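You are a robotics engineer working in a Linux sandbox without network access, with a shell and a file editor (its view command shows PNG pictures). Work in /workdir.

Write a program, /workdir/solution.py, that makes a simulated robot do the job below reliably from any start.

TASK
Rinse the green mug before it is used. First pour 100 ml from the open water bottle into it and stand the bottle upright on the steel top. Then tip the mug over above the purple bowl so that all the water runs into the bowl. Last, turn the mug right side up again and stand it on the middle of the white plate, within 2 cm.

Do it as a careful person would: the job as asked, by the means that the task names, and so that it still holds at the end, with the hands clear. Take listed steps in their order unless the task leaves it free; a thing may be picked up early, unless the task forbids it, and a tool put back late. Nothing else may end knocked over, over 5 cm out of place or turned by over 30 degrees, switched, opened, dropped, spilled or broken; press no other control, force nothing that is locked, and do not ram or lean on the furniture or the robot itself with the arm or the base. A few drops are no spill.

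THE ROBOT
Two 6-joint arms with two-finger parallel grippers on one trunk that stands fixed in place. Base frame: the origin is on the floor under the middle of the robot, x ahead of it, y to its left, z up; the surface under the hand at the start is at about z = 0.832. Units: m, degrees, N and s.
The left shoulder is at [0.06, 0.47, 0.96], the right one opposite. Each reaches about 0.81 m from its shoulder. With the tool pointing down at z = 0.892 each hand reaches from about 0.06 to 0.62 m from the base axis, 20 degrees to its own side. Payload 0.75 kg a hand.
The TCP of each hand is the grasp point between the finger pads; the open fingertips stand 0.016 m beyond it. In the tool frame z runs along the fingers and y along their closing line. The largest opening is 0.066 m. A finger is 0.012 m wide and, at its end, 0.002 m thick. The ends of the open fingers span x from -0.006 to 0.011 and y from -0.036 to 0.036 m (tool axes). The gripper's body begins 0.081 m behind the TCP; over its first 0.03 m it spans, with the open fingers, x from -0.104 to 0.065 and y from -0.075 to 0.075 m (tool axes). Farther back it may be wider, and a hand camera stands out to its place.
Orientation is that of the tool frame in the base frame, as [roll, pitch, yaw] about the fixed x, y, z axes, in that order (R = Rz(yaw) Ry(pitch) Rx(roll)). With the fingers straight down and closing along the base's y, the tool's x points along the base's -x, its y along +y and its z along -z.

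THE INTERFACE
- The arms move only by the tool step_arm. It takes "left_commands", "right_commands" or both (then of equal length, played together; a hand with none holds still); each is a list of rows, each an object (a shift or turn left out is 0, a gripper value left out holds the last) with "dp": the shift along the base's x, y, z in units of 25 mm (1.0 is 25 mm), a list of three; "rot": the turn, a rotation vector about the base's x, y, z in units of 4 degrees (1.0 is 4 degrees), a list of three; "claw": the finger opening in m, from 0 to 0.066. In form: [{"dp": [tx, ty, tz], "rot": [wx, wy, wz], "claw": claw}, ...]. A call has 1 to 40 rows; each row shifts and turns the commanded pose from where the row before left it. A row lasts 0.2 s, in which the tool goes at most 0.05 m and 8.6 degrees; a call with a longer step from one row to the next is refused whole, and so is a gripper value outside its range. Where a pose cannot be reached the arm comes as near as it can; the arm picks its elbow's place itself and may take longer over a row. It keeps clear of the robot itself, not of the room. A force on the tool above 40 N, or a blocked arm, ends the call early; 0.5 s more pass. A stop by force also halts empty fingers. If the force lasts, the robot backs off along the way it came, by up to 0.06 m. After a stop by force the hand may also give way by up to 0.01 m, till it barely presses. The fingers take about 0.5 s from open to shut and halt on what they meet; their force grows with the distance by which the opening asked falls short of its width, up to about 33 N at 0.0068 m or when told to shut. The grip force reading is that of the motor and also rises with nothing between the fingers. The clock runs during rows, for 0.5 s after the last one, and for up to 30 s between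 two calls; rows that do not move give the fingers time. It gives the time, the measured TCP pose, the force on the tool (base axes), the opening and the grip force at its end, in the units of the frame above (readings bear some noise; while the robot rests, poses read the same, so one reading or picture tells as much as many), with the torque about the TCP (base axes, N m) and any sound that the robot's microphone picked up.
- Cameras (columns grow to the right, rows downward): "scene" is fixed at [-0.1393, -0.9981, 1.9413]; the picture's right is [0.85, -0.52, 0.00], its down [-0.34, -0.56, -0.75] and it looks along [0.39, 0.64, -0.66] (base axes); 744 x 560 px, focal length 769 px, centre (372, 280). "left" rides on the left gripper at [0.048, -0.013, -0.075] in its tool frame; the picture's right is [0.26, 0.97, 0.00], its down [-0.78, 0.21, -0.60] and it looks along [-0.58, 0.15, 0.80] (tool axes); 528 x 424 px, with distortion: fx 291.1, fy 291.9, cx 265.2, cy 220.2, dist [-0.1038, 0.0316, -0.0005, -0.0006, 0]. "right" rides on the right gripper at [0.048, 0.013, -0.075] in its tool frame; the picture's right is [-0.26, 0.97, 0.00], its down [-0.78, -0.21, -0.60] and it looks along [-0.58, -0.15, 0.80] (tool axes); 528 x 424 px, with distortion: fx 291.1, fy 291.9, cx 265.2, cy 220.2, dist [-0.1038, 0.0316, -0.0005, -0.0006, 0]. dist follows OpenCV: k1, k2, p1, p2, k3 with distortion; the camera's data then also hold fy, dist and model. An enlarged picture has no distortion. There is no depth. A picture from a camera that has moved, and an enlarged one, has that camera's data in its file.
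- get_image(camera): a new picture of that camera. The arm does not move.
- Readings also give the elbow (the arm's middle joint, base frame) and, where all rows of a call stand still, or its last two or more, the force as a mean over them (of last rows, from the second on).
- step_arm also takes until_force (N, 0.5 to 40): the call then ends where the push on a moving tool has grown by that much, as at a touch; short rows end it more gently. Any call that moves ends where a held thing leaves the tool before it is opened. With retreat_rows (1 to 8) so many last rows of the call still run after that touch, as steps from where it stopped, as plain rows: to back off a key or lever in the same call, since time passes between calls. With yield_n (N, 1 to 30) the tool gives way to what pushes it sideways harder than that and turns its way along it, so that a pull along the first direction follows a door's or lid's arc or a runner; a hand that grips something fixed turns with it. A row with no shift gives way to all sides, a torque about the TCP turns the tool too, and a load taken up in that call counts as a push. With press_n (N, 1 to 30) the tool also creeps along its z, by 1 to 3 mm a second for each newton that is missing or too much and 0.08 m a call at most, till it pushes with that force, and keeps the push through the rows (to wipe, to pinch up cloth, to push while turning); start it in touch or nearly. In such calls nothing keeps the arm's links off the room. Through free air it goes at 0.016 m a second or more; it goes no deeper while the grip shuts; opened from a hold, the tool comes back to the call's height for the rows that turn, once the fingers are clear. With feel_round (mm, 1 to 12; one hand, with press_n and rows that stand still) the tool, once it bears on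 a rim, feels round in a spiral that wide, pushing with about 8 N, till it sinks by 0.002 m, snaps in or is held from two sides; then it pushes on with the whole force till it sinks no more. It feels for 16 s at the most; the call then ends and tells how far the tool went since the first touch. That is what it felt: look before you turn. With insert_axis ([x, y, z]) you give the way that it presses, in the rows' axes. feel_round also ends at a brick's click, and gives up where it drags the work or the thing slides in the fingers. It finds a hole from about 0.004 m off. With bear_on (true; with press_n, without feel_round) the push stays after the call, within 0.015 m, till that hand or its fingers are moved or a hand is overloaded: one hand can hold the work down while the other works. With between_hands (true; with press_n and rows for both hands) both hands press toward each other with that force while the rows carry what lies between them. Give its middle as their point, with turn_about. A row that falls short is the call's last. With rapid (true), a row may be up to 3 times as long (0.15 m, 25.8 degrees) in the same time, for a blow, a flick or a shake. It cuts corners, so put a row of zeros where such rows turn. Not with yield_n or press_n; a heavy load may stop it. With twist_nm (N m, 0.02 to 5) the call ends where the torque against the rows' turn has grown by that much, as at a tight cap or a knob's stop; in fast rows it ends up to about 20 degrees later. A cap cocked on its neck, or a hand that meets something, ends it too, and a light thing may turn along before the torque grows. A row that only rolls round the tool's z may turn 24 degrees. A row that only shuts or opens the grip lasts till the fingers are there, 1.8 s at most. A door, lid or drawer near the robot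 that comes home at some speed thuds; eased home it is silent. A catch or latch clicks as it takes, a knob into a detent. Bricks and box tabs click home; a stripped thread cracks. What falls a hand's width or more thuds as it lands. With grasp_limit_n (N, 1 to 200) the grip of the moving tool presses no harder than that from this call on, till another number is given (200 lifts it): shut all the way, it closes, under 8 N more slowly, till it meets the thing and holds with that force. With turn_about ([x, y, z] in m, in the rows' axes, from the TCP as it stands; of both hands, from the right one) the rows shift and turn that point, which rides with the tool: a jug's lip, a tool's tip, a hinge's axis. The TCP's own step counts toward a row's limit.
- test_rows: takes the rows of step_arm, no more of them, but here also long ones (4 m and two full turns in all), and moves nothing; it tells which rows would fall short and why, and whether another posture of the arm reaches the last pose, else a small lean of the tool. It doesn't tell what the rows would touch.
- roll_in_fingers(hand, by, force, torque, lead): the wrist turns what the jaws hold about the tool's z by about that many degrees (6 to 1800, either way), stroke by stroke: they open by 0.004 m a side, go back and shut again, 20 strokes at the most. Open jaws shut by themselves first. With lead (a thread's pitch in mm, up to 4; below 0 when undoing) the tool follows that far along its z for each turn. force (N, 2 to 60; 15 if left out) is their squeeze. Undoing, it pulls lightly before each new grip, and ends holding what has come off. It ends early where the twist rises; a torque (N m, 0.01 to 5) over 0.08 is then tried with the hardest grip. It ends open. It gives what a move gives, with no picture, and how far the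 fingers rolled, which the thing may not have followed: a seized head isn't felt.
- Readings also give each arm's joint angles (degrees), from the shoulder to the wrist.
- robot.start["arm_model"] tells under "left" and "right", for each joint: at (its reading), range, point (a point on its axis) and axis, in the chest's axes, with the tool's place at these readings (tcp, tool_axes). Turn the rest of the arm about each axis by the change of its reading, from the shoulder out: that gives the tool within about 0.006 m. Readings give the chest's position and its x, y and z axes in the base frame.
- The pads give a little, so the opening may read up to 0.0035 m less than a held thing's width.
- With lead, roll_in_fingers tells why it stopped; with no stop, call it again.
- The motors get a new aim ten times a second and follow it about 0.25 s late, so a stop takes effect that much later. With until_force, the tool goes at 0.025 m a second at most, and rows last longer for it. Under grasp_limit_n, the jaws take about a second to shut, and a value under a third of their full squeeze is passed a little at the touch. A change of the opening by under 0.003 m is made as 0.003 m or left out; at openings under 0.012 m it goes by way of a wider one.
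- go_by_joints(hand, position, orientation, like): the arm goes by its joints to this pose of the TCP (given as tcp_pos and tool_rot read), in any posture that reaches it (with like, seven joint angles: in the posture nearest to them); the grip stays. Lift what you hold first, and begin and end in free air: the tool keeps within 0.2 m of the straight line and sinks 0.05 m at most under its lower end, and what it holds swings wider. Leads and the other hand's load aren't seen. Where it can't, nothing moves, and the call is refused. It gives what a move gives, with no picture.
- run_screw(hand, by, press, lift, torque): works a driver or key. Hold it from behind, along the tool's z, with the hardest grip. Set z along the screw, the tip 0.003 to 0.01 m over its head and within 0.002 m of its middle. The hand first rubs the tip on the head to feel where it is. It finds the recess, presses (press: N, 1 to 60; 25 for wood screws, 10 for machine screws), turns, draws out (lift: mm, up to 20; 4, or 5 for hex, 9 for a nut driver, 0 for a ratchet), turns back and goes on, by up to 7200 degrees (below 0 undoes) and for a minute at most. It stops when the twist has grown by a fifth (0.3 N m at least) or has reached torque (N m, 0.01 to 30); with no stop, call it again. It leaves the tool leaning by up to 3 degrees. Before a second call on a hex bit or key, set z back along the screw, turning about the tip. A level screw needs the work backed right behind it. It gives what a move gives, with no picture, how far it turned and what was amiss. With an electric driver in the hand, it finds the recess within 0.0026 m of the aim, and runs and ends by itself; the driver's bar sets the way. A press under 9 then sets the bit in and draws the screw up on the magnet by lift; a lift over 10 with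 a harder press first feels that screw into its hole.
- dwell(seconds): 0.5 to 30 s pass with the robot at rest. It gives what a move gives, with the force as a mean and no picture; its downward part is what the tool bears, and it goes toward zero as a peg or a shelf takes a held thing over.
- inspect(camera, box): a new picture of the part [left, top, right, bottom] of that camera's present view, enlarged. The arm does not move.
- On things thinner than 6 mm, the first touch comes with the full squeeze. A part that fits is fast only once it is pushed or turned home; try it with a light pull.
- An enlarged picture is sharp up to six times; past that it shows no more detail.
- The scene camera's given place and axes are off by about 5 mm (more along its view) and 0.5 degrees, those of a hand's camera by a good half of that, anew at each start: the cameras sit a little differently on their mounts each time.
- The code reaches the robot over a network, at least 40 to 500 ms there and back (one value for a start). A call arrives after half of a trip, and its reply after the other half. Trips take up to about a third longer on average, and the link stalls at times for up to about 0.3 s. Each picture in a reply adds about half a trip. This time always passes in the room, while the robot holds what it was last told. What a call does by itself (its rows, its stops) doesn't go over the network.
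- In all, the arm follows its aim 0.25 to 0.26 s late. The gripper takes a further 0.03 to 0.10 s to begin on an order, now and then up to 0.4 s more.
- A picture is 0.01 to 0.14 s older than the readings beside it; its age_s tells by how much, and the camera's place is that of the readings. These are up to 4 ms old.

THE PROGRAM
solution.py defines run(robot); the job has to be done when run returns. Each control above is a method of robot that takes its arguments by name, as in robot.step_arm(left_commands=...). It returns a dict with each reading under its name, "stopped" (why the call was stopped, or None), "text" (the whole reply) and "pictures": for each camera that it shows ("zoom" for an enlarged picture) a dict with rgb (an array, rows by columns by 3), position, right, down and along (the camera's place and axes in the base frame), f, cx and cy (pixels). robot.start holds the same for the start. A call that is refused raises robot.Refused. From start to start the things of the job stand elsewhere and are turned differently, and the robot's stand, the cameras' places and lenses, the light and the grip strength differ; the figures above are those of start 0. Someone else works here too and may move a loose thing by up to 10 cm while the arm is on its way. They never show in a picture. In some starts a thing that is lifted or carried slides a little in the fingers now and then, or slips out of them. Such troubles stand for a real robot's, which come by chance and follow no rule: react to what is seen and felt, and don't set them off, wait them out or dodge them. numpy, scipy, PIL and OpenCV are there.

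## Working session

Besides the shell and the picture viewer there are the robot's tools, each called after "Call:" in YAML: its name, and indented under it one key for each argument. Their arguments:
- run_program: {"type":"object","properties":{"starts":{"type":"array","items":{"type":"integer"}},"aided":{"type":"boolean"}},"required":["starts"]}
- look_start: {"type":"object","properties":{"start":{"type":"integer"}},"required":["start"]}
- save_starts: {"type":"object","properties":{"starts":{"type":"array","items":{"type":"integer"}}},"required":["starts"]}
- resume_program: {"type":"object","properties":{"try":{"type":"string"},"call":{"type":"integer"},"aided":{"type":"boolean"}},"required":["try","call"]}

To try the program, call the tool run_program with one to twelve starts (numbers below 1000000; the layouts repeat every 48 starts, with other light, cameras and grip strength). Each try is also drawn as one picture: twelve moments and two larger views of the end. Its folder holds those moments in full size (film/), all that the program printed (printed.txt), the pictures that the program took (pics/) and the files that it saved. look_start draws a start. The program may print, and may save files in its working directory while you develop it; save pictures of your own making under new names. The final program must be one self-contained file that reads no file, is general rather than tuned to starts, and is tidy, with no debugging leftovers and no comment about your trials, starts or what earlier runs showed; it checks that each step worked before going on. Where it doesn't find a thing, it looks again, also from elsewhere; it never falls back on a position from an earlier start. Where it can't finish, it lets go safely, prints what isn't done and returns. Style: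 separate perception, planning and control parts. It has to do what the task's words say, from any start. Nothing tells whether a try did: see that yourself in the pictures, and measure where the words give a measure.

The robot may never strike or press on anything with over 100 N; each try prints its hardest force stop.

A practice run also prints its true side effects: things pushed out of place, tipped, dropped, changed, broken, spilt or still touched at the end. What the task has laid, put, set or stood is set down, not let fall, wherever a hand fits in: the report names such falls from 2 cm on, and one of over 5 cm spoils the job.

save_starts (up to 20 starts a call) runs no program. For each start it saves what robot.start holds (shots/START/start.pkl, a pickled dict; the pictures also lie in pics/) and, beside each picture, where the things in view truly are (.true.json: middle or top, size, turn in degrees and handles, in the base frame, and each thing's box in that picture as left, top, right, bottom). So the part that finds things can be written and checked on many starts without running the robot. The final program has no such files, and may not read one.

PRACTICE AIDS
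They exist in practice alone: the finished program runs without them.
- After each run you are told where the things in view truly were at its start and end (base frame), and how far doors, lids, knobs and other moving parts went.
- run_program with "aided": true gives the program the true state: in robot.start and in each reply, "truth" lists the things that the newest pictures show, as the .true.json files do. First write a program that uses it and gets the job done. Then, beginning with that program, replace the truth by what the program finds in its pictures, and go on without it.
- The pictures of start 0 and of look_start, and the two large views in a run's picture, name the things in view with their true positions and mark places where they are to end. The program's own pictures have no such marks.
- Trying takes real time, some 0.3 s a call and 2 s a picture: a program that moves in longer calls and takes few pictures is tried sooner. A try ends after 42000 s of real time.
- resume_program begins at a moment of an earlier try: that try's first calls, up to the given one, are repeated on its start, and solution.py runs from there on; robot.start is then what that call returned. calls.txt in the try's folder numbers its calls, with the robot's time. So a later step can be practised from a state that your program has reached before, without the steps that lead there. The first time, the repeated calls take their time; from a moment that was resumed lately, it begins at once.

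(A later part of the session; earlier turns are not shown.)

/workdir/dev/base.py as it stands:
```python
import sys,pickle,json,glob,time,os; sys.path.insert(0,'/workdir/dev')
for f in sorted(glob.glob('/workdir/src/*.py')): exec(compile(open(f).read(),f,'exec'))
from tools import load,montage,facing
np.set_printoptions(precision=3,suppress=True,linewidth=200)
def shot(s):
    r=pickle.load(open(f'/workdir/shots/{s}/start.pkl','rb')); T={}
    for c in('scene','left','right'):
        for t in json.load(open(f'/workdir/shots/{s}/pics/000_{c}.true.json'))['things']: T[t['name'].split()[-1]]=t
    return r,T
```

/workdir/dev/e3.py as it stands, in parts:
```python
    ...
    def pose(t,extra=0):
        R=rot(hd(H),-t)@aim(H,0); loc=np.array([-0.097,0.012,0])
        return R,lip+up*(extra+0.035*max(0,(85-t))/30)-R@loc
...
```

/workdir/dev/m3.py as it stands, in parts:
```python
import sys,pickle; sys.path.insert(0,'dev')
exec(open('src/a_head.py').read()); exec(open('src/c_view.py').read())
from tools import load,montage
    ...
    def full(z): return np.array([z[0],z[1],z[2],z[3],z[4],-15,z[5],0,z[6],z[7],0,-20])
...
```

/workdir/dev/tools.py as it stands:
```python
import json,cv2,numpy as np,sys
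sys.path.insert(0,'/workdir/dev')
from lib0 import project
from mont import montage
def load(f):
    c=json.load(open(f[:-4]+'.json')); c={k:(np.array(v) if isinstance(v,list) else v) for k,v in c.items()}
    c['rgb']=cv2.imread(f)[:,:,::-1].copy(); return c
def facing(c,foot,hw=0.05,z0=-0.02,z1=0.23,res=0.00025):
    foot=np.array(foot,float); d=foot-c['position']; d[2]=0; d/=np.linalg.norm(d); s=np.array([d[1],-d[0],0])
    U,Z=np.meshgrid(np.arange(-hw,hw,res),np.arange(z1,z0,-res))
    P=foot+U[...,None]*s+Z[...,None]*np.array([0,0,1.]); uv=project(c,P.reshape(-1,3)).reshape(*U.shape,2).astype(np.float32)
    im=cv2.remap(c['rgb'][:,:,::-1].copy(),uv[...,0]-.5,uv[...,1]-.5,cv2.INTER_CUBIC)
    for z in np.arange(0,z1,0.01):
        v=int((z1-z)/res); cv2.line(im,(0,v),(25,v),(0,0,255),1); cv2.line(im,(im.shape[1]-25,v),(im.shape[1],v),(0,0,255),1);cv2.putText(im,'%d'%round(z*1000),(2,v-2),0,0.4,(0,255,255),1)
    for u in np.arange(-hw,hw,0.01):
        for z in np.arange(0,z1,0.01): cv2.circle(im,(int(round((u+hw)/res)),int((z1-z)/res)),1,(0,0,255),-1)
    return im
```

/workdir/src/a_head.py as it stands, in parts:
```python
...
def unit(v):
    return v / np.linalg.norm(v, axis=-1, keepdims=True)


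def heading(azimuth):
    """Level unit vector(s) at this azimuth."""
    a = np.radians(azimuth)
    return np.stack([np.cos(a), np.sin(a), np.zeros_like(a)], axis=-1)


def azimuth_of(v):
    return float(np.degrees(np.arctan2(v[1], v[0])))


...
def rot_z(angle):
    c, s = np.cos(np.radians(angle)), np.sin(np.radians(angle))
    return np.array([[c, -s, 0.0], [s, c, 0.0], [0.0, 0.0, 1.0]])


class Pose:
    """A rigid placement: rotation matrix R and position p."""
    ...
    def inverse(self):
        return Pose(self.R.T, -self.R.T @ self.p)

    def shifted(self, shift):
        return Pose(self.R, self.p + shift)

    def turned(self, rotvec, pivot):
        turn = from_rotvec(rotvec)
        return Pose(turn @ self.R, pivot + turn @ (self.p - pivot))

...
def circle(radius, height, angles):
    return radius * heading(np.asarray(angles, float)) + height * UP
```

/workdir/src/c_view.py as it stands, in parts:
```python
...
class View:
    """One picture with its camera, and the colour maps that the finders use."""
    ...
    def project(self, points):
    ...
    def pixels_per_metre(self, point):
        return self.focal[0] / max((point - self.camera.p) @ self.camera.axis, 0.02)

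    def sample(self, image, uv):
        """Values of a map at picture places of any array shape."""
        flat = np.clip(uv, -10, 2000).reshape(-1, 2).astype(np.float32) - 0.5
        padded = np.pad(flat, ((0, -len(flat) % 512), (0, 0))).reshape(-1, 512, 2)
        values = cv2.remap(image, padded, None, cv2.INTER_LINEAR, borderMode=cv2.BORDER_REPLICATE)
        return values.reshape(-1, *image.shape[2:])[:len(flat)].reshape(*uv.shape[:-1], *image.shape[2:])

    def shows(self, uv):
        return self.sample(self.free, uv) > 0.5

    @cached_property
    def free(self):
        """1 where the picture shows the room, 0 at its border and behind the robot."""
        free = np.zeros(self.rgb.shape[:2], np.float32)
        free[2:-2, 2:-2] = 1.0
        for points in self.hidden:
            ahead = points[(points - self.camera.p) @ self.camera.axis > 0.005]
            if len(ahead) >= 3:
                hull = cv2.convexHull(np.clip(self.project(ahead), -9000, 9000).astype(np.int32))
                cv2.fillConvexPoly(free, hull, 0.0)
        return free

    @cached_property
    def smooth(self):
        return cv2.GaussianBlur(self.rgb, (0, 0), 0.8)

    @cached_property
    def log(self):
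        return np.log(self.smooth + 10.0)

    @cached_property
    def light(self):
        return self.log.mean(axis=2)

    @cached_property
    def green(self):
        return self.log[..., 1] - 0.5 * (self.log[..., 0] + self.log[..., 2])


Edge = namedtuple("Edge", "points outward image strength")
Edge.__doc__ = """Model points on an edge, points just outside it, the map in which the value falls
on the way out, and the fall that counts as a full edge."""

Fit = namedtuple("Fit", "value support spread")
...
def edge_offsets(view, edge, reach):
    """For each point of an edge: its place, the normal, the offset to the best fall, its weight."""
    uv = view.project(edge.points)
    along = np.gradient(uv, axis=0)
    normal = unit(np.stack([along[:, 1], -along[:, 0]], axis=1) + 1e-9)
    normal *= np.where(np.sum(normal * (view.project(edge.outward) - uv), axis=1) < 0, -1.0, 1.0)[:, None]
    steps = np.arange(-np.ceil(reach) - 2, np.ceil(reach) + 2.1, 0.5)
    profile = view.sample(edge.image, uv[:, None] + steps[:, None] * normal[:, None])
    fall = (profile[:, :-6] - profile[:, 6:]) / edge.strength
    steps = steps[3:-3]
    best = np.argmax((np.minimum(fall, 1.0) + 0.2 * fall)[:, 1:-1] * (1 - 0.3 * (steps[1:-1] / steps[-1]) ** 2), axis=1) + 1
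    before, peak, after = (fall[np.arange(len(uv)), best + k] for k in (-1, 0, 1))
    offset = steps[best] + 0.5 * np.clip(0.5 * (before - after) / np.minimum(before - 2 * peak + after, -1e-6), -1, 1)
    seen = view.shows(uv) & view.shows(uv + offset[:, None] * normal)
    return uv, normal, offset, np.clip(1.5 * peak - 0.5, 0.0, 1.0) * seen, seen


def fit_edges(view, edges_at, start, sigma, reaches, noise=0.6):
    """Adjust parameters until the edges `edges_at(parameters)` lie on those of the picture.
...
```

View /workdir/dev/m1.png

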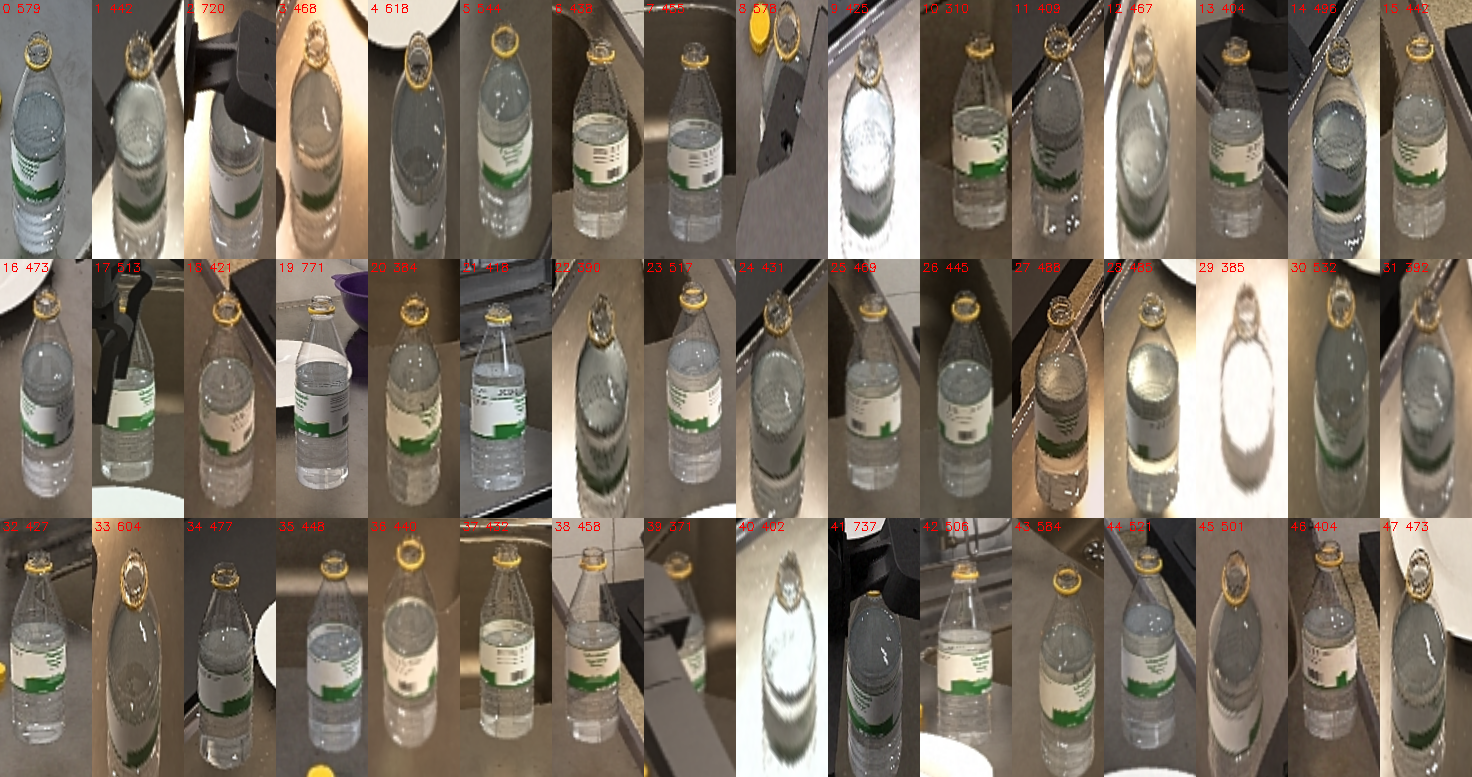

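```bash
cd /workdir; python3 - <<'E'
import re
s=open('src/c_view.py').read()
s=s.replace('''    @cached_property
    def green(self):
        return self.log[..., 1] - 0.5 * (self.log[..., 0] + self.log[..., 2])
''','''    @cached_property
    def dark(self):
        return -self.light

    @cached_property
    def pale(self):
        return self.mixed(self.smooth, 0.5, 0.0, 0.5)

    @cached_property
    def green(self):
        return self.mixed(self.log, -0.5, 1.0, -0.5)

    @cached_property
    def green_paint(self):
        return self.mixed(self.smooth, -0.5, 1.0, -0.5)

    @cached_property
    def purple(self):
        return np.minimum(self.mixed(self.log, 0.0, -1.0, 1.0), self.mixed(self.log, 2.0, -2.0, 0.0))

    @cached_property
    def yellow(self):
        return np.minimum(self.mixed(self.log, 0.0, 1.0, -1.0), self.mixed(self.log, 1.0, 0.0, -1.0))

    @cached_property
    def yellow_paint(self):
        return np.minimum(self.mixed(self.smooth, 0.0, 1.0, -1.0), self.mixed(self.smooth, 1.0, 0.0, -1.0))

    @staticmethod
    def mixed(image, *weights):
        return image @ np.array(weights, np.float32)
''')
s=s.replace('''Edge = namedtuple("Edge", "points outward image strength")
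Edge.__doc__ = """Model points on an edge, points just outside it, the map in which the value falls
on the way out, and the fall that counts as a full edge."""''','''Edge = namedtuple("Edge", "points outward image strength in_sight", defaults=[True])
Edge.__doc__ = """Model points on an edge, points just outside it, the map in which the value falls
on the way out, the fall that counts as a full edge, and which of the points can be seen."""''')
s=s.replace("seen = view.shows(uv) & view.shows(uv + offset[:, None] * normal)","seen = view.shows(uv) & view.shows(uv + offset[:, None] * normal) & edge.in_sight")
open('src/c_view.py','w').write(s)
E
cat > src/d_shapes.py <<'E'


# ======================================================================================
# Perception: what the things look like
# ======================================================================================

Contrast = namedtuple("Contrast", "inner outer image strength")
Contrast.__doc__ = """Pairs of points, with x towards the camera, between which a map falls by about
`strength`. A thing's contrasts tell roughly where it is, its edges tell exactly."""


def round_edge(pose, radius, height, angles, image, strength, outward=(0.001, 0.0)):
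    return Edge(pose(circle(radius, height, angles)),
                pose(circle(radius + outward[0], height + outward[1], angles)), image, strength)


class Mug:
    """Green mug with a white inside; its handle lies along its x."""
    name, radius, height, grid = "mug", 0.039, 0.095, 0.005
    foot_radius = 0.037
    white_rim = (0.0376, 0.0935)                 # radius and height at which white turns green
    handle = np.array([[0.045, 0, 0.079], [0.052, 0, 0.0805], [0.059, 0, 0.079], [0.065, 0, 0.074],
                       [0.069, 0, 0.067], [0.071, 0, 0.058]])       # upper part of its middle line
    handle_width, handle_reach = 0.015, 0.077

    @classmethod
    def contrasts(cls):
        front, around = np.linspace(-60, 60, 8), np.arange(0.0, 360.0, 30.0)
        flanks = np.array([[0.0, side, h] for side in (-1, 1) for h in (0.03, 0.05, 0.07)])
        return [Contrast(circle(0.038, 0.075, front), circle(0.024, 0.095, front), "green", 0.4),
                Contrast(flanks * [1, 0.03, 1] + [0.022, 0, 0], flanks * [1, 0.05, 1], "green", 0.4),
                Contrast(circle(0.039, 0.092, around), circle(0.026, 0.095, around), "green", 0.2),
                Contrast(circle(0.033, 0.095, around), circle(0.040, 0.090, around), "pale", 60.0)]

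    @classmethod
    def edges(cls, view, pose):
        eye = pose.inverse()(view.camera.p)
        edges = [round_edge(pose, *cls.white_rim, np.arange(0.0, 360.0, 4.0), view.pale, 30.0)]
        flare = (cls.radius - cls.foot_radius) / cls.height
        heights = np.linspace(0.012, 0.088, 20)[:, None]
        grazing = (cls.foot_radius + eye[2] * flare) / np.hypot(eye[0], eye[1])
        for side in (-1, 1):
            angle = azimuth_of(eye) + side * np.degrees(np.arccos(min(grazing, 1.0)))
            wall = (cls.foot_radius + flare * heights) * heading(angle) + heights * UP
            edges.append(Edge(pose(wall), pose(wall + 0.001 * heading(angle)), view.green_paint, 10.0,
                              grazing < 0.6))
        return edges

    @classmethod
    def handle_edges(cls, view, pose):
        """The handle's two flanks, as they show from above."""
        line = np.concatenate([np.linspace(a, b, 3, endpoint=False) for a, b in zip(cls.handle, cls.handle[1:])])
        return [Edge(pose(line + [0, side * cls.handle_width / 2, 0]), pose(line + [0, side * cls.handle_width, 0]),
                     view.green_paint, 12.0) for side in (-1, 1)]


class Bowl:
    name, radius, height, grid = "bowl", 0.108, 0.095, 0.008
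    tab_reach = 0.134

    @classmethod
    def contrasts(cls):
        far, near = np.linspace(80, 280, 16), np.linspace(-60, 60, 6)
        return [Contrast(circle(0.094, 0.095, far), circle(0.124, 0.095, far), "purple", 0.4),
                Contrast(circle(0.085, 0.095, near), circle(0.14, 0.095, near + 180), "purple", 0.4)]

    @classmethod
    def edges(cls, view, pose):
        far = azimuth_of(pose.inverse()(view.camera.p)) + np.linspace(65, 295, 80)
        return [round_edge(pose, cls.radius, cls.height - 0.002, far, view.purple, 0.2)]


class Plate:
    name, radius, height, grid = "plate", 0.134, 0.025, 0.008
    well_height = 0.009

    @classmethod
    def contrasts(cls):
        around = np.arange(0.0, 360.0, 15.0)
        return [Contrast(circle(0.121, 0.024, around), circle(0.147, 0.025, around), "light", 0.3),
                Contrast(circle(0.04, 0.01, around[::3]), circle(0.15, 0.025, around[::3]), "light", 0.3)]

    @classmethod
    def edges(cls, view, pose):
        return [round_edge(pose, cls.radius, cls.height - 0.002, np.arange(0.0, 360.0, 3.0), view.smooth[..., 2].copy(), 25.0)]


class Lid:
    name, radius, height, grid = "lid", 0.016, 0.013, 0.004

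    @classmethod
    def contrasts(cls):
        around = np.arange(0.0, 360.0, 45.0)
        return [Contrast(circle(radius, 0.013, around), circle(0.03, 0.008, around), "yellow", 0.8)
                for radius in (0.003, 0.01)]

    @classmethod
    def edges(cls, view, pose):
        azimuth = azimuth_of(pose.inverse()(view.camera.p))
        return [round_edge(pose, cls.radius, cls.height, azimuth + np.linspace(90, 270, 20), view.yellow_paint, 30.0),
                round_edge(pose, cls.radius, 0.001, azimuth + np.linspace(-90, 90, 20), view.yellow_paint, 30.0)]


class Bottle:
    """Clear bottle, known by the yellow ring round its neck."""
    name, radius, height, grid = "bottle", 0.032, 0.213, 0.003
    ring_radius, ring_heights = 0.0155, (0.197, 0.201)
    mouth_radius = 0.012

    @classmethod
    def contrasts(cls):
        near = np.linspace(-120, 120, 12)
        ring = circle(0.0145, 0.199, near)
        return [Contrast(ring, circle(0.022, 0.193, near), "yellow", 0.4),
                Contrast(ring, circle(0.004, 0.207, near), "yellow", 0.4)]

    @classmethod
    def edges(cls, view, pose):
        eye = pose.inverse()(view.camera.p)
        low, high = cls.ring_heights
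        near_height, far_height = (low, high) if eye[2] > high else (high, low)
        near, far = azimuth_of(eye) + np.linspace(-88, 88, 30), azimuth_of(eye) + np.linspace(92, 130, 8)
        return [round_edge(pose, cls.ring_radius, near_height, near, view.yellow_paint, 25.0),
                round_edge(pose, cls.ring_radius, far_height, far, view.yellow_paint, 25.0),
                round_edge(pose, cls.ring_radius, far_height, 2 * azimuth_of(eye) - far, view.yellow_paint, 25.0)]
E
cat > src/e_find.py <<'E'


# ======================================================================================
# Perception: finding things
# ======================================================================================

def lattice(low, high, step):
    axes = [np.arange(a, b + 1e-9, step) for a, b in zip(low, high)]
    return np.stack(np.meshgrid(*axes, indexing="ij"), axis=-1).reshape(-1, 3)


def contrast_scores(view, shape, places, R, stride=1):
    """For each place, how well the thing's contrasts show in the picture (1 at best)."""
    towards = (view.camera.p - places) @ R
    towards = unit(towards * [1, 1, 0] + 1e-9)
    frames = np.stack([towards, np.cross(UP, towards), np.broadcast_to(UP, towards.shape)], axis=1) @ R.T
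    total = seen = count = 0
    for contrast in shape.contrasts():
        inner, outer = (view.project(places[:, None] + points[::stride] @ frames)
                        for points in (contrast.inner, contrast.outer))
        image = getattr(view, contrast.image)
        fall = (view.sample(image, inner) - view.sample(image, outer)) / contrast.strength
        shown = view.shows(inner) & view.shows(outer)
        total += np.sum((np.clip(fall, -1, 1) * 0.9 + np.clip(fall, -3, 3) * 0.033) * shown, axis=1)
        seen, count = seen + shown.sum(axis=1), count + shown.shape[1]
    return total / np.maximum(seen, 0.7 * count)


def candidates(view, shape, places, R=np.eye(3), count=3):
    """The likeliest distinct poses of a thing among these places, best first."""
    uv = view.project(places + R[:, 2] * shape.height)
    margin = 0.3 * view.size * (shape.radius > 0.1)
    places = places[np.all((uv > -margin) & (uv < view.size + margin), axis=1)]
    if len(places) == 0:
        return []
    places = places[np.argsort(-contrast_scores(view, shape, places, R, stride=3))[:1500]]
    scores, found = contrast_scores(view, shape, places, R), []
    while len(found) < count and scores.max() > 0.2:
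        best = places[np.argmax(scores)]
        found.append(Pose(R, best))
        found[-1].score = scores.max()  #DBG
        scores = np.where(np.linalg.norm(places - best, axis=1) < shape.radius, 0.0, scores)
    return found


def refine(view, shape, pose, shift, tilt, with_handle=False):
    """Fit a thing's pose to its edges. `shift` (m, along each axis) and `tilt` are the leeway."""
    pivot = pose(shape.height * UP)

    def pose_at(x):
        return Pose(pose.R @ rot_z(x[5]), pose.p).turned(pose.R @ [x[3], x[4], 0.0], pivot).shifted(x[:3])

    def edges_at(x):
        trial = pose_at(x)
        return shape.edges(view, trial) + (shape.handle_edges(view, trial) if with_handle else [])

    scale = view.pixels_per_metre(pivot)
    widest = np.clip(1.6 * shape.grid * scale, 4.0, 40.0)
    sigma = [*np.broadcast_to(shift, 3), tilt, tilt, 6.0]
    fit = fit_edges(view, edges_at, np.zeros(6), sigma, np.geomspace(widest, 3.0, 5), noise=max(0.6, 0.00025 * scale))
    return Fit(pose_at(fit.value), fit.support, fit.spread)
E
cat > dev/t2.py <<'E'
exec(open('/workdir/dev/base.py').read())
for shape in(Mug,Bowl,Plate,Lid,Bottle):
    E=[];t=time.time();print(shape.name)
    for s in range(60):
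        r,T=shot(s); v=View(r['pictures']['scene'])
        if shape.name not in T: p=None
        else:
            p=np.array(T[shape.name]['centre']); p[2]=TOP_Z
            if shape is Mug: p[1]+=.019
            if shape is Bowl: p+=0*heading(T['bowl']['yaw'])
        C=candidates(v,shape,lattice([.15,-.6,TOP_Z],[.88,.55,TOP_Z],shape.grid))
        F=[refine(v,shape,c,[.02,.02,.0005],.3) for c in C]
        d=[np.linalg.norm(f.value.p-p) if p is not None else -1 for f in F]
        if p is None or not C or d[0]>.035 or F[0].support<.6 or (len(C)>1 and C[1].score>.75*C[0].score): print('  ',s,[(round(c.score,2),round(f.support,2),round(x,3)) for c,f,x in zip(C,F,d)])
        if C and 0<d[0]<.035: E.append([*(F[0].value.p-p)[:2]*1e3,C[0].score,F[0].support])
    E=np.array(E); print(' n',len(E),E.mean(0),E.std(0),E.min(0),'t',(time.time()-t)/60)
E
python3 dev/t2.py 2>&1 | sed 's/np.float[0-9]*//g' | cut -c1-150
```

```text
mug
   0 [((0.43), 0.2, (0.406)), ((0.42), 0.88, (0.01)), ((0.39), 0.2, (0.325))]
   1 [((0.52), 0.51, (0.008)), ((0.43), 0.22, (0.482)), ((0.41), 0.09, (0.369))]
   2 [((0.57), 0.73, (0.022)), ((0.43), 0.07, (0.283)), ((0.41), 0.28, (0.414))]
   3 [((0.51), 0.55, (0.019)), ((0.41), 0.17, (0.42)), ((0.4), 0.08, (0.325))]
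   4 [((0.56), 0.65, (0.014)), ((0.45), 0.15, (0.554)), ((0.43), 0.16, (0.467))]
   5 [((0.55), 0.82, (0.009)), ((0.5), 0.25, (0.349)), ((0.43), 0.16, (0.477))]
   6 [((0.49), 0.16, (0.231)), ((0.46), 0.68, (0.008)), ((0.45), 0.18, (0.259))]
   7 [((0.47), 0.15, (0.271)), ((0.44), 0.2, (0.205)), ((0.41), 0.0, (0.282))]
   9 [((0.52), 0.69, (0.025)), ((0.4), 0.38, (0.27)), ((0.37), 0.12, (0.331))]
   11 [((0.59), 0.94, (0.009)), ((0.46), 0.19, (0.504)), ((0.36), 0.0, (0.624))]
   12 [((0.5), 0.61, (0.014)), ((0.46), 0.15, (0.469)), ((0.4), 0.06, (0.321))]
   13 [((0.54), 0.72, (0.006)), ((0.43), 0.24, (0.577)), ((0.42), 0.05, (0.512))]
   14 [((0.59), 0.77, (0.019)), ((0.47), 0.19, (0.496)), ((0.4), 0.02, (0.416))]
   15 [((0.44), 0.25, (0.417)), ((0.4), 0.05, (0.432)), ((0.39), 0.16, (0.359))]
   18 [((0.35), 0.66, (0.006)), ((0.29), 0.22, (0.539)), ((0.25), 0.14, (0.512))]
   20 [((0.41), 0.18, (0.277)), ((0.41), 0.1, (0.264)), ((0.39), 0.84, (0.005))]
   22 [((0.5), 0.5, (0.014)), ((0.41), 0.21, (0.44)), ((0.4), 0.07, (0.322))]
   23 [((0.48), 0.13, (0.4)), ((0.43), 0.14, (0.363)), ((0.39), 0.06, (0.451))]
   24 [((0.52), 0.66, (0.009)), ((0.43), 0.2, (0.501)), ((0.41), 0.06, (0.381))]
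   25 [((0.49), 0.74, (0.001)), ((0.43), 0.14, (0.453)), ((0.4), 0.15, (0.47))]
   26 [((0.43), 0.16, (0.327)), ((0.42), 0.24, (0.376)), ((0.37), 0.09, (0.364))]
   27 [((0.59), 0.53, (0.013)), ((0.45), 0.08, (0.485)), ((0.36), 0.11, (0.293))]
   29 [((0.48), 0.62, (0.005)), ((0.44), 0.31, (0.443)), ((0.41), 0.12, (0.471))]
   30 [((0.5), 0.62, (0.013)), ((0.49), 0.11, (0.466)), ((0.41), 0.06, (0.32))]
   35 [((0.55), 0.75, (0.012)), ((0.45), 0.0, (0.346)), ((0.43), 0.1, (0.399))]
   36 [((0.5), 0.75, (0.011)), ((0.47), 0.17, (0.371)), ((0.45), 0.13, (0.434))]
   38 [((0.55), 0.72, (0.005)), ((0.43), 0.14, (0.456)), ((0.4), 0.11, (0.332))]
   41 [((0.62), 0.86, (0.011)), ((0.55), 0.22, (0.512)), ((0.4), 0.01, (0.372))]
   43 [((0.65), 0.92, (0.012)), ((0.55), 0.09, (0.452)), ((0.37), 0.07, (0.413))]
   44 [((0.43), 0.19, (0.366)), ((0.4), 0.14, (0.292)), ((0.39), 0.12, (0.406))]
   46 [((0.46), 0.17, (0.36)), ((0.45), 0.11, (0.464)), ((0.42), 0.2, (0.412))]
   47 [((0.52), 0.54, (0.014)), ((0.4), 0.19, (0.308)), ((0.38), 0.07, (0.25))]
   50 [((0.55), 0.73, (0.01)), ((0.44), 0.26, (0.234)), ((0.44), 0.07, (0.432))]
   51 [((0.51), 0.6, (0.014)), ((0.45), 0.13, (0.501)), ((0.44), 0.19, (0.444))]
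   52 [((0.59), 0.94, (0.014)), ((0.46), 0.21, (0.391)), ((0.44), 0.11, (0.526))]
   55 [((0.53), 0.68, (0.017)), ((0.48), 0.27, (0.298)), ((0.39), 0.03, (0.173))]
   56 [((0.58), 0.69, (0.017)), ((0.52), 0.27, (0.41)), ((0.38), 0.19, (0.464))]
   59 [((0.59), 0.62, (0.003)), ((0.5), 0.19, (0.5)), ((0.44), 0.14, (0.421))]
 n 51 [ 1.162 -4.337  0.566  0.735] [7.964 8.688 0.061 0.131] [-15.943 -25.072   0.352   0.503] t 0.14210550785064696
bowl
   6 [((0.99), 0.59, (0.012)), ((0.32), 0.25, (0.025)), ((0.31), 0.17, (0.09))]
   7 [((0.99), 0.57, (0.032)), ((0.3), 0.25, (0.017)), ((0.3), 0.21, (0.121))]
   18 [((0.98), 0.59, (0.008)), ((0.27), 0.18, (0.042)), ((0.27), 0.03, (0.101))]
   43 [((0.48), 0.49, (0.027)), ((0.28), 0.16, (0.545)), ((0.27), 0.16, (0.225))]
   52 [((0.68), 0.66, (0.038)), ((0.26), 0.03, (0.068)), ((0.21), 0.11, (0.553))]
   58 [((0.81), 0.49, (0.004)), ((0.34), 0.42, (0.142)), ((0.33), 0.29, (0.146))]
 n 59 [-0.972 -1.85   0.951  0.801] [11.891 14.562  0.097  0.133] [-25.156 -31.197   0.48    0.487] t 0.051756513118743894
plate
   7 [((1.0), 1.0, (0.011)), ((0.79), 0.32, (0.352)), ((0.43), 0.23, (0.52))]
   9 [((0.81), 0.5, (0.294)), ((0.8), 0.8, (0.015)), ((0.65), 0.33, (0.359))]
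   13 [((1.0), 1.0, (0.006)), ((0.82), 0.31, (0.352)), ((0.49), 0.24, (0.658))]
   15 [((0.86), 0.89, (0.009)), ((0.66), 0.22, (0.426)), ((0.53), 0.09, (0.621))]
   16 [((0.63), 0.64, (0.005)), ((0.59), 0.28, (0.556)), ((0.56), 0.23, (0.255))]
   18 [((0.71), 0.34, (0.458)), ((0.71), 0.8, (0.004)), ((0.57), 0.19, (0.221))]
   22 [((0.99), 1.0, (0.008)), ((0.91), 0.39, (0.421)), ((0.66), 0.22, (0.689))]
   24 [((1.0), 1.0, (0.006)), ((0.81), 0.29, (0.281)), ((0.51), 0.26, (0.318))]
   27 [((0.98), 1.0, (0.007)), ((0.75), 0.37, (0.306)), ((0.5), 0.15, (0.393))]
   29 [((0.9), 1.0, (0.007)), ((0.82), 0.49, (0.273)), ((0.69), 0.36, (0.608))]
   31 [((0.98), 1.0, (0.003)), ((0.77), 0.18, (0.36)), ((0.75), 0.35, (0.649))]
   34 [((0.99), 1.0, (0.017)), ((0.77), 0.29, (0.328)), ((0.52), 0.27, (0.457))]
   39 [((0.8), 0.68, (0.015)), ((0.6), 0.22, (0.294)), ((0.52), 0.17, (0.305))]
   40 [((0.8), 0.43, (0.286)), ((0.68), 0.3, (0.597)), ((0.66), 0.78, (0.013))]
   41 [((0.79), 0.6, (0.007)), ((0.61), 0.22, (0.349)), ((0.53), 0.11, (0.39))]
   47 [((0.98), 0.96, (0.01)), ((0.8), 0.26, (0.278)), ((0.58), 0.32, (0.336))]
   48 [((0.6), 0.16, (0.077)), ((0.59), 0.21, (0.613)), ((0.49), 0.17, (0.263))]
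   59 [((1.0), 1.0, (0.002)), ((0.76), 0.26, (0.304)), ((0.51), 0.14, (0.475))]
 n 56 [ 0.66  -2.165  0.948  0.934] [8.089 8.475 0.074 0.105] [-17.631 -23.414   0.632   0.595] t 0.08054304122924805
lid
   1 [((0.93), 0.8, (0.007)), ((0.74), 0.65, (0.004)), ((0.5), 0.65, (0.004))]
   3 [((0.89), 0.8, (0.01)), ((0.68), 0.62, (0.013)), ((0.58), 0.23, (0.564))]
   4 [((0.95), 0.8, -1), ((0.75), 0.8, -1), ((0.58), 0.42, -1)]
   5 [((0.94), 1.0, (0.011)), ((0.82), 1.0, (0.011)), ((0.49), 0.33, (0.484))]
   6 [((0.84), 0.72, (0.011)), ((0.8), 0.72, (0.011)), ((0.56), 0.72, (0.011))]
   7 [((0.88), 0.76, (0.019)), ((0.82), 0.76, (0.019)), ((0.58), 0.5, (0.007))]
   10 [((0.89), 1.0, (0.017)), ((0.85), 1.0, (0.017)), ((0.61), 1.0, (0.017))]
   12 [((0.94), 0.85, -1), ((0.81), 1.0, -1), ((0.5), 1.0, -1)]
   13 [((0.92), 0.82, -1), ((0.81), 0.82, -1), ((0.67), 0.5, -1)]
   14 [((0.77), 0.55, (0.014)), ((0.57), 0.53, (0.007)), ((0.45), 0.21, (0.672))]
   15 [((0.92), 1.0, (0.007)), ((0.77), 0.97, (0.007)), ((0.59), 0.53, (0.015))]
   16 [((0.95), 0.87, (0.002)), ((0.79), 0.87, (0.002)), ((0.59), 0.55, (0.017))]
   17 [((0.87), 0.82, (0.016)), ((0.8), 0.8, (0.016)), ((0.79), 0.8, (0.016))]
   18 [((0.95), 0.82, (0.005)), ((0.75), 0.82, (0.005)), ((0.46), 0.53, (0.009))]
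   19 [((0.83), 0.66, (0.005)), ((0.82), 0.66, (0.005)), ((0.66), 0.64, (0.005))]
   20 [((0.92), 0.8, -1), ((0.74), 0.8, -1), ((0.56), 0.57, -1)]
   21 [((0.82), 0.82, (0.031)), ((0.81), 0.82, (0.029)), ((0.72), 0.85, (0.03))]
   22 [((0.89), 0.65, -1), ((0.61), 0.12, -1), ((0.49), 0.13, -1)]
   23 [((0.89), 0.97, (0.014)), ((0.84), 0.97, (0.014)), ((0.52), 0.5, (0.029))]
   25 [((0.88), 0.94, -1), ((0.85), 0.94, -1), ((0.7), 0.94, -1)]
   26 [((0.95), 0.9, -1), ((0.79), 0.9, -1), ((0.56), 0.5, -1)]
   27 [((0.69), 0.53, (0.008)), ((0.56), 0.55, (0.007)), ((0.52), 0.15, (0.578))]
   28 [((0.87), 0.53, (0.006)), ((0.65), 0.62, (0.008)), ((0.51), 0.19, (0.603))]
   30 [((0.95), 0.88, -1), ((0.72), 0.6, -1), ((0.62), 0.6, -1)]
   31 [((0.92), 1.0, -1), ((0.74), 1.0, -1), ((0.44), 0.38, -1)]
   32 [((0.87), 0.98, -1), ((0.83), 0.98, -1), ((0.78), 0.98, -1)]
   34 [((0.6), 0.88, (0.015)), ((0.47), 0.14, (0.518)), ((0.41), 0.2, (0.583))]
   35 [((0.91), 0.84, (0.015)), ((0.79), 0.84, (0.015)), ((0.72), 0.84, (0.015))]
   36 [((0.87), 1.0, (0.017)), ((0.74), 1.0, (0.017)), ((0.54), 1.0, (0.017))]
   38 [((0.88), 0.72, -1), ((0.85), 0.72, -1), ((0.71), 0.72, -1)]
   39 [((0.93), 1.0, -1), ((0.78), 0.93, -1), ((0.58), 0.53, -1)]
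   41 [((0.62), 0.15, -1), ((0.56), 0.15, -1), ((0.47), 0.15, -1)]
   42 [((0.85), 0.88, (0.02)), ((0.83), 0.64, (0.047)), ((0.71), 0.69, (0.044))]
   43 [((0.94), 1.0, (0.027)), ((0.86), 1.0, (0.027)), ((0.59), 1.0, (0.027))]
   44 [((0.9), 0.9, (0.003)), ((0.84), 0.9, (0.003)), ((0.7), 0.9, (0.003))]
   45 [((0.43), 0.17, -1), ((0.42), 0.35, -1), ((0.42), 0.51, -1)]
   46 [((0.94), 0.92, -1), ((0.82), 0.92, -1), ((0.77), 0.94, -1)]
   47 [((0.89), 0.6, -1), ((0.52), 0.02, -1), ((0.49), 0.38, -1)]
   48 [((0.95), 0.97, (0.004)), ((0.8), 0.97, (0.004)), ((0.53), 0.5, (0.018))]
   49 [((0.9), 0.82, (0.024)), ((0.71), 0.82, (0.024)), ((0.57), 0.36, (0.297))]
   52 [((0.94), 1.0, -1), ((0.73), 1.0, -1), ((0.61), 1.0, -1)]
   53 [((0.94), 1.0, (0.013)), ((0.76), 1.0, (0.014)), ((0.62), 1.0, (0.013))]
   58 [((0.86), 1.0, (0.01)), ((0.86), 1.0, (0.01)), ((0.56), 1.0, (0.01))]
   59 [((0.86), 0.87, (0.004)), ((0.85), 0.88, (0.004)), ((0.71), 0.88, (0.004))]
 n 43 [-0.195 -1.094  0.872  0.841] [ 8.667 10.04   0.08   0.14 ] [-25.063 -21.844   0.601   0.525] t 0.10657915671666464
bottle
   1 [((0.48), 0.8, (0.007)), ((0.48), 0.0, (0.588)), ((0.44), 0.26, (0.5))]
   2 [((0.55), 0.1, (0.528)), ((0.46), 0.23, (0.436)), ((0.44), 0.18, (0.456))]
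   3 [((0.5), 0.32, (0.497)), ((0.45), 0.13, (0.497)), ((0.44), 0.31, (0.405))]
   4 [((0.63), 0.91, (0.009)), ((0.54), 0.3, (0.438)), ((0.46), 0.52, (0.084))]
   6 [((0.56), 0.88, (0.01)), ((0.47), 0.13, (0.868)), ((0.47), 0.0, (0.897))]
   9 [((0.58), 0.23, (0.567)), ((0.5), 0.24, (0.58)), ((0.5), 0.0, (0.546))]
   10 [((0.51), 0.87, (0.344)), ((0.49), 0.02, (0.782)), ((0.47), 1.0, (0.017))]
   11 [((0.59), 0.05, (0.489)), ((0.54), 0.9, (0.005)), ((0.49), 0.0, (0.556))]
   12 [((0.51), 0.1, (0.598)), ((0.46), 0.05, (0.457)), ((0.46), 0.23, (0.528))]
   14 [((0.58), 0.03, (0.49)), ((0.53), 0.6, (0.01)), ((0.48), 0.03, (0.579))]
   15 [((0.65), 0.91, (0.007)), ((0.5), 0.33, (0.599)), ((0.47), 0.0, (0.611))]
   16 [((0.52), 0.75, (0.004)), ((0.45), 0.61, (0.096)), ((0.45), 0.17, (0.495))]
   17 [((0.58), 0.34, (0.729)), ((0.54), 0.46, (0.362)), ((0.52), 0.53, (0.562))]
   19 [((0.82), 0.96, (0.005)), ((0.68), 0.01, (0.099)), ((0.52), 0.07, (0.056))]
   21 [((0.69), 1.0, (0.036)), ((0.62), 0.04, (0.785)), ((0.57), 0.29, (0.779))]
   22 [((0.46), 0.2, (0.543)), ((0.42), 0.46, (0.518)), ((0.38), 0.15, (0.511))]
   23 [((0.61), 0.18, (0.62)), ((0.61), 0.88, (0.02)), ((0.5), 0.17, (0.512))]
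   24 [((0.53), 0.69, (0.008)), ((0.52), 0.22, (0.592)), ((0.49), 0.0, (0.567))]
   25 [((0.73), 0.97, (0.001)), ((0.6), 0.07, (0.712)), ((0.51), 0.52, (0.373))]
   26 [((0.66), 0.99, (0.001)), ((0.56), 0.15, (0.649)), ((0.48), 0.31, (0.521))]
   27 [((0.59), 0.68, (0.008)), ((0.5), 0.25, (0.464)), ((0.48), 0.15, (0.489))]
   28 [((0.53), 0.32, (0.452)), ((0.49), 0.34, (0.528)), ((0.49), 0.01, (0.391))]
   29 [((0.43), 0.2, (0.539)), ((0.39), 0.19, (0.497)), ((0.33), 0.08, (0.48))]
   30 [((0.44), 0.63, (0.133)), ((0.44), 0.07, (0.533)), ((0.43), 0.0, (0.487))]
   31 [((0.57), 0.06, (0.491)), ((0.4), 0.02, (0.513)), ((0.36), 0.41, (0.003))]
   32 [((0.66), 1.0, (0.011)), ((0.6), 0.03, (0.593)), ((0.6), 0.14, (0.641))]
   33 [((0.55), 0.13, (0.483)), ((0.49), 0.81, (0.008)), ((0.45), 0.5, (0.092))]
   34 [((0.6), 0.92, (0.021)), ((0.57), 0.1, (0.474)), ((0.49), 0.0, (0.597))]
   35 [((0.61), 0.91, (0.015)), ((0.59), 0.41, (0.833)), ((0.52), 0.24, (0.426))]
   37 [((0.66), 1.0, (0.025)), ((0.6), 0.28, (0.685)), ((0.49), 0.45, (0.538))]
   39 [((0.6), 0.67, (0.358)), ((0.52), 0.88, (0.013)), ((0.48), 0.4, (0.792))]
   40 [((0.48), 0.0, (0.54)), ((0.47), 0.16, (0.584)), ((0.45), 0.01, (0.562))]
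   41 [((0.58), 0.26, (0.43)), ((0.57), 0.03, (0.468)), ((0.49), 0.15, (0.385))]
   46 [((0.53), 0.57, (0.39)), ((0.5), 0.93, (0.023)), ((0.5), 0.31, (0.723))]
   47 [((0.55), 0.07, (0.419)), ((0.45), 0.69, (0.011)), ((0.41), 0.14, (0.378))]
   49 [((0.48), 0.41, (0.621)), ((0.48), 0.51, (0.572)), ((0.46), 0.16, (0.606))]
   50 [((0.58), 0.84, (0.006)), ((0.46), 0.54, (0.142)), ((0.46), 0.14, (0.47))]
   51 [((0.63), 0.92, (0.007)), ((0.5), 0.06, (0.476)), ((0.46), 0.81, (0.571))]
   54 [((0.56), 0.31, (0.581)), ((0.51), 0.0, (0.5)), ((0.45), 0.25, (0.553))]
   55 [((0.6), 0.94, (0.014)), ((0.53), 0.07, (0.56)), ((0.5), 0.05, (0.612))]
   56 [((0.52), 0.39, (0.485)), ((0.51), 0.39, (0.51)), ((0.47), 0.03, (0.428))]
   57 [((0.51), 0.15, (0.536)), ((0.48), 0.66, (0.007)), ((0.46), 0.42, (0.589))]
   58 [((0.63), 0.23, (0.718)), ((0.62), 0.18, (0.682)), ((0.55), 0.97, (0.013))]
 n 34 [-0.134  0.077  0.664  0.912] [ 8.23  10.14   0.088  0.08 ] [-19.19  -24.452   0.483   0.684] t 0.18659343322118124
```

```bash
cd /workdir; python3 - <<'E'
s=open('src/d_shapes.py').read()
s=s.replace('''`strength`. A thing's contrasts tell roughly where it is, its edges tell exactly."""''','''`strength`; without outer points the fall is taken to the picture's median. A thing's contrasts
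tell roughly where it is, its edges tell exactly."""''')
a=s.index('        front, around = np.linspace(-60'); b=s.index('    @classmethod\n    def edges')
s=s[:a]+'''        front, around = np.linspace(-75, 75, 9), np.arange(0.0, 360.0, 30.0)
        wall = np.concatenate([circle(0.0388, height, front) for height in (0.09, 0.075)])
        flanks = np.array([[0.0, side, height] for height in (0.05, 0.065, 0.08) for side in (-1, 1)])
        return [Contrast(wall, None, "green", 0.4),
                Contrast(wall, circle(0.026, 0.095, np.tile(front, 2)), "green", 0.4),
                Contrast(flanks * [1, 0.033, 1] + [0.02, 0, 0], flanks * [1, 0.049, 1], "green", 0.3),
                Contrast(circle(0.032, 0.095, around), circle(0.039, 0.085, np.full(12, 0.0)), "pale", 40.0)]

'''+s[b:]
s=s.replace('''        return [Contrast(circle(0.094, 0.095, far), circle(0.124, 0.095, far), "purple", 0.4),
                Contrast(circle(0.085, 0.095, near), circle(0.14, 0.095, near + 180), "purple", 0.4)]''','''        return [Contrast(circle(0.094, 0.095, far), circle(0.124, 0.095, far), "purple", 0.4),
                Contrast(circle(0.085, 0.095, near), None, "purple", 0.4)]''')
s=s.replace('''        return [Contrast(circle(0.121, 0.024, around), circle(0.147, 0.025, around), "light", 0.3),
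                Contrast(circle(0.04, 0.01, around[::3]), circle(0.15, 0.025, around[::3]), "light", 0.3)]''','''        return [Contrast(circle(0.125, 0.024, around), circle(0.143, 0.025, around), "light", 0.3),
                Contrast(circle(0.08, 0.012, around[::2]), None, "light", 0.3)]''')
s=s.replace('''        return [Contrast(circle(radius, 0.013, around), circle(0.03, 0.008, around), "yellow", 0.8)
                for radius in (0.003, 0.01)]''','''        return [Contrast(circle(0.003, 0.013, around), None, "yellow", 0.8),
                Contrast(circle(0.011, 0.013, around), circle(0.028, 0.008, around), "yellow", 0.8)]''')
s=s.replace('''        return [Contrast(ring, circle(0.022, 0.193, near), "yellow", 0.4),
''','''        return [Contrast(ring, None, "yellow", 0.5),
                Contrast(ring, circle(0.022, 0.193, near), "yellow", 0.4),
''')
s=s.replace('''    tab_reach = 0.134''','''    tab_reach = 0.134''')
open('src/d_shapes.py','w').write(s)
s=open('src/e_find.py').read()
a=s.index('    total = seen = count = 0'); b=s.index('def candidates')
s=s[:a]+'''    scores = []
    for contrast in shape.contrasts():
        image = getattr(view, contrast.image)
        inner = view.project(places[:, None] + contrast.inner[::stride] @ frames)
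        shown, outside = view.shows(inner), np.median(image[::4, ::4])
        if contrast.outer is not None:
            outer = view.project(places[:, None] + contrast.outer[::stride] @ frames)
            shown, outside = shown & view.shows(outer), view.sample(image, outer)
        fall = (view.sample(image, inner) - outside) / contrast.strength
        merit = 0.9 * np.clip(fall, -1, 1) + 0.033 * np.clip(fall, -3, 3)
        scores.append(np.sum(merit * shown, axis=1) / np.maximum(shown.sum(axis=1), 0.7 * shown.shape[1]))
    return np.exp(np.mean(np.log(np.maximum(scores, 0.01)), axis=0))


'''+s[b:]
s=s.replace("< shape.radius, 0.0, scores)","< shape.radius + 0.03, 0.0, scores)").replace("scores.max() > 0.2","scores.max() > 0.25")
open('src/e_find.py','w').write(s)
s=open('dev/t2.py').read()
s=s.replace("if p is None or not C or d[0]>.035 or F[0].support<.6 or (len(C)>1 and C[1].score>.75*C[0].score): print('  ',s,[(round(c.score,2),round(f.support,2),round(x,3)) for c,f,x in zip(C,F,d)])",
"if not C or d[0]>.04 or F[0].support<.5: print('  ',s,' | '.join('%.2f %.2f %.3f'%(c.score,f.support,x) for c,f,x in zip(C,F,d)))")
open('dev/t2.py','w').write(s)
E
python3 dev/t2.py 2>&1 | cut -c1-150
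```

```text
mug
 n 60 [ 0.765 -3.95   0.804  0.727] [7.748 8.446 0.116 0.13 ] [-15.943 -25.072   0.414   0.503] t 0.22269572416941324
bowl
   43 0.40 0.49 0.027 | 0.31 0.16 0.225
   58 0.85 0.49 0.004 | 0.32 0.29 0.146 | 0.31 0.16 0.158
 n 59 [-0.765 -1.65   0.946  0.801] [11.894 15.049  0.106  0.136] [-25.156 -31.197   0.399   0.487] t 0.04718064864476522
plate
   16 0.45 0.22 0.518 | 0.44 0.64 0.005 | 0.36 0.21 0.678
   40 0.81 0.43 0.286 | 0.80 0.78 0.013 | 0.59 0.34 0.520
   41 0.54 0.17 0.035 | 0.44 0.23 0.521
   48 0.56 0.19 0.614 | 0.41 0.22 0.350 | 0.33 0.08 0.193
 n 57 [ 0.956 -1.794  0.937  0.928] [8.224 9.615 0.089 0.134] [-17.634 -23.409   0.537   0.171] t 0.08354653517405192
lid
   41 
   42 0.88 0.70 0.040 | 0.62 0.88 0.019 | 0.32 0.05 0.719
 n 42 [ 0.082 -1.529  0.885  0.841] [8.565 9.763 0.073 0.142] [-25.078 -21.844   0.615   0.525] t 0.08904795646667481
bottle
   2 0.38 0.43 0.166 | 0.35 0.10 0.073 | 0.28 0.27 0.427
   3 0.41 0.00 0.343 | 0.40 0.54 0.178 | 0.39 0.31 0.084
   9 0.34 0.57 0.199 | 0.28 0.65 0.012
   10 0.56 0.70 0.344 | 0.55 1.00 0.017 | 0.26 0.00 0.888
   12 0.45 0.57 0.185 | 0.34 0.43 0.010 | 0.29 0.35 0.519
   17 0.58 0.46 0.362 | 0.39 0.36 0.008 | 0.36 0.01 0.844
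   22 0.40 0.59 0.198 | 0.33 0.36 0.011
   28 0.52 0.45 0.004 | 0.44 0.57 0.186
   29 0.29 0.65 0.141
   30 0.49 0.63 0.133 | 0.44 0.76 0.008 | 0.35 0.28 0.272
   31 0.40 0.65 0.225 | 0.36 0.41 0.003
   39 0.63 0.67 0.358 | 0.56 0.88 0.013
   40 0.32 0.61 0.187 | 0.26 0.66 0.562
   41 0.30 0.08 0.155 | 0.26 0.17 0.270 | 0.26 0.22 0.009
   46 0.56 0.57 0.390 | 0.55 0.93 0.023 | 0.27 0.00 0.179
   47 0.44 0.54 0.120 | 0.42 0.69 0.011 | 0.27 0.00 0.213
   49 0.46 0.65 0.308 | 0.36 0.13 0.822 | 0.29 0.06 0.822
   54 0.34 0.59 0.131 | 0.28 0.35 0.011
   56 0.34 0.46 0.010 | 0.31 0.30 0.256 | 0.31 0.31 0.105
 n 42 [-0.334 -0.885  0.644  0.875] [7.869 9.883 0.107 0.134] [-19.19  -24.452   0.341   0.453] t 0.22163745562235515
```

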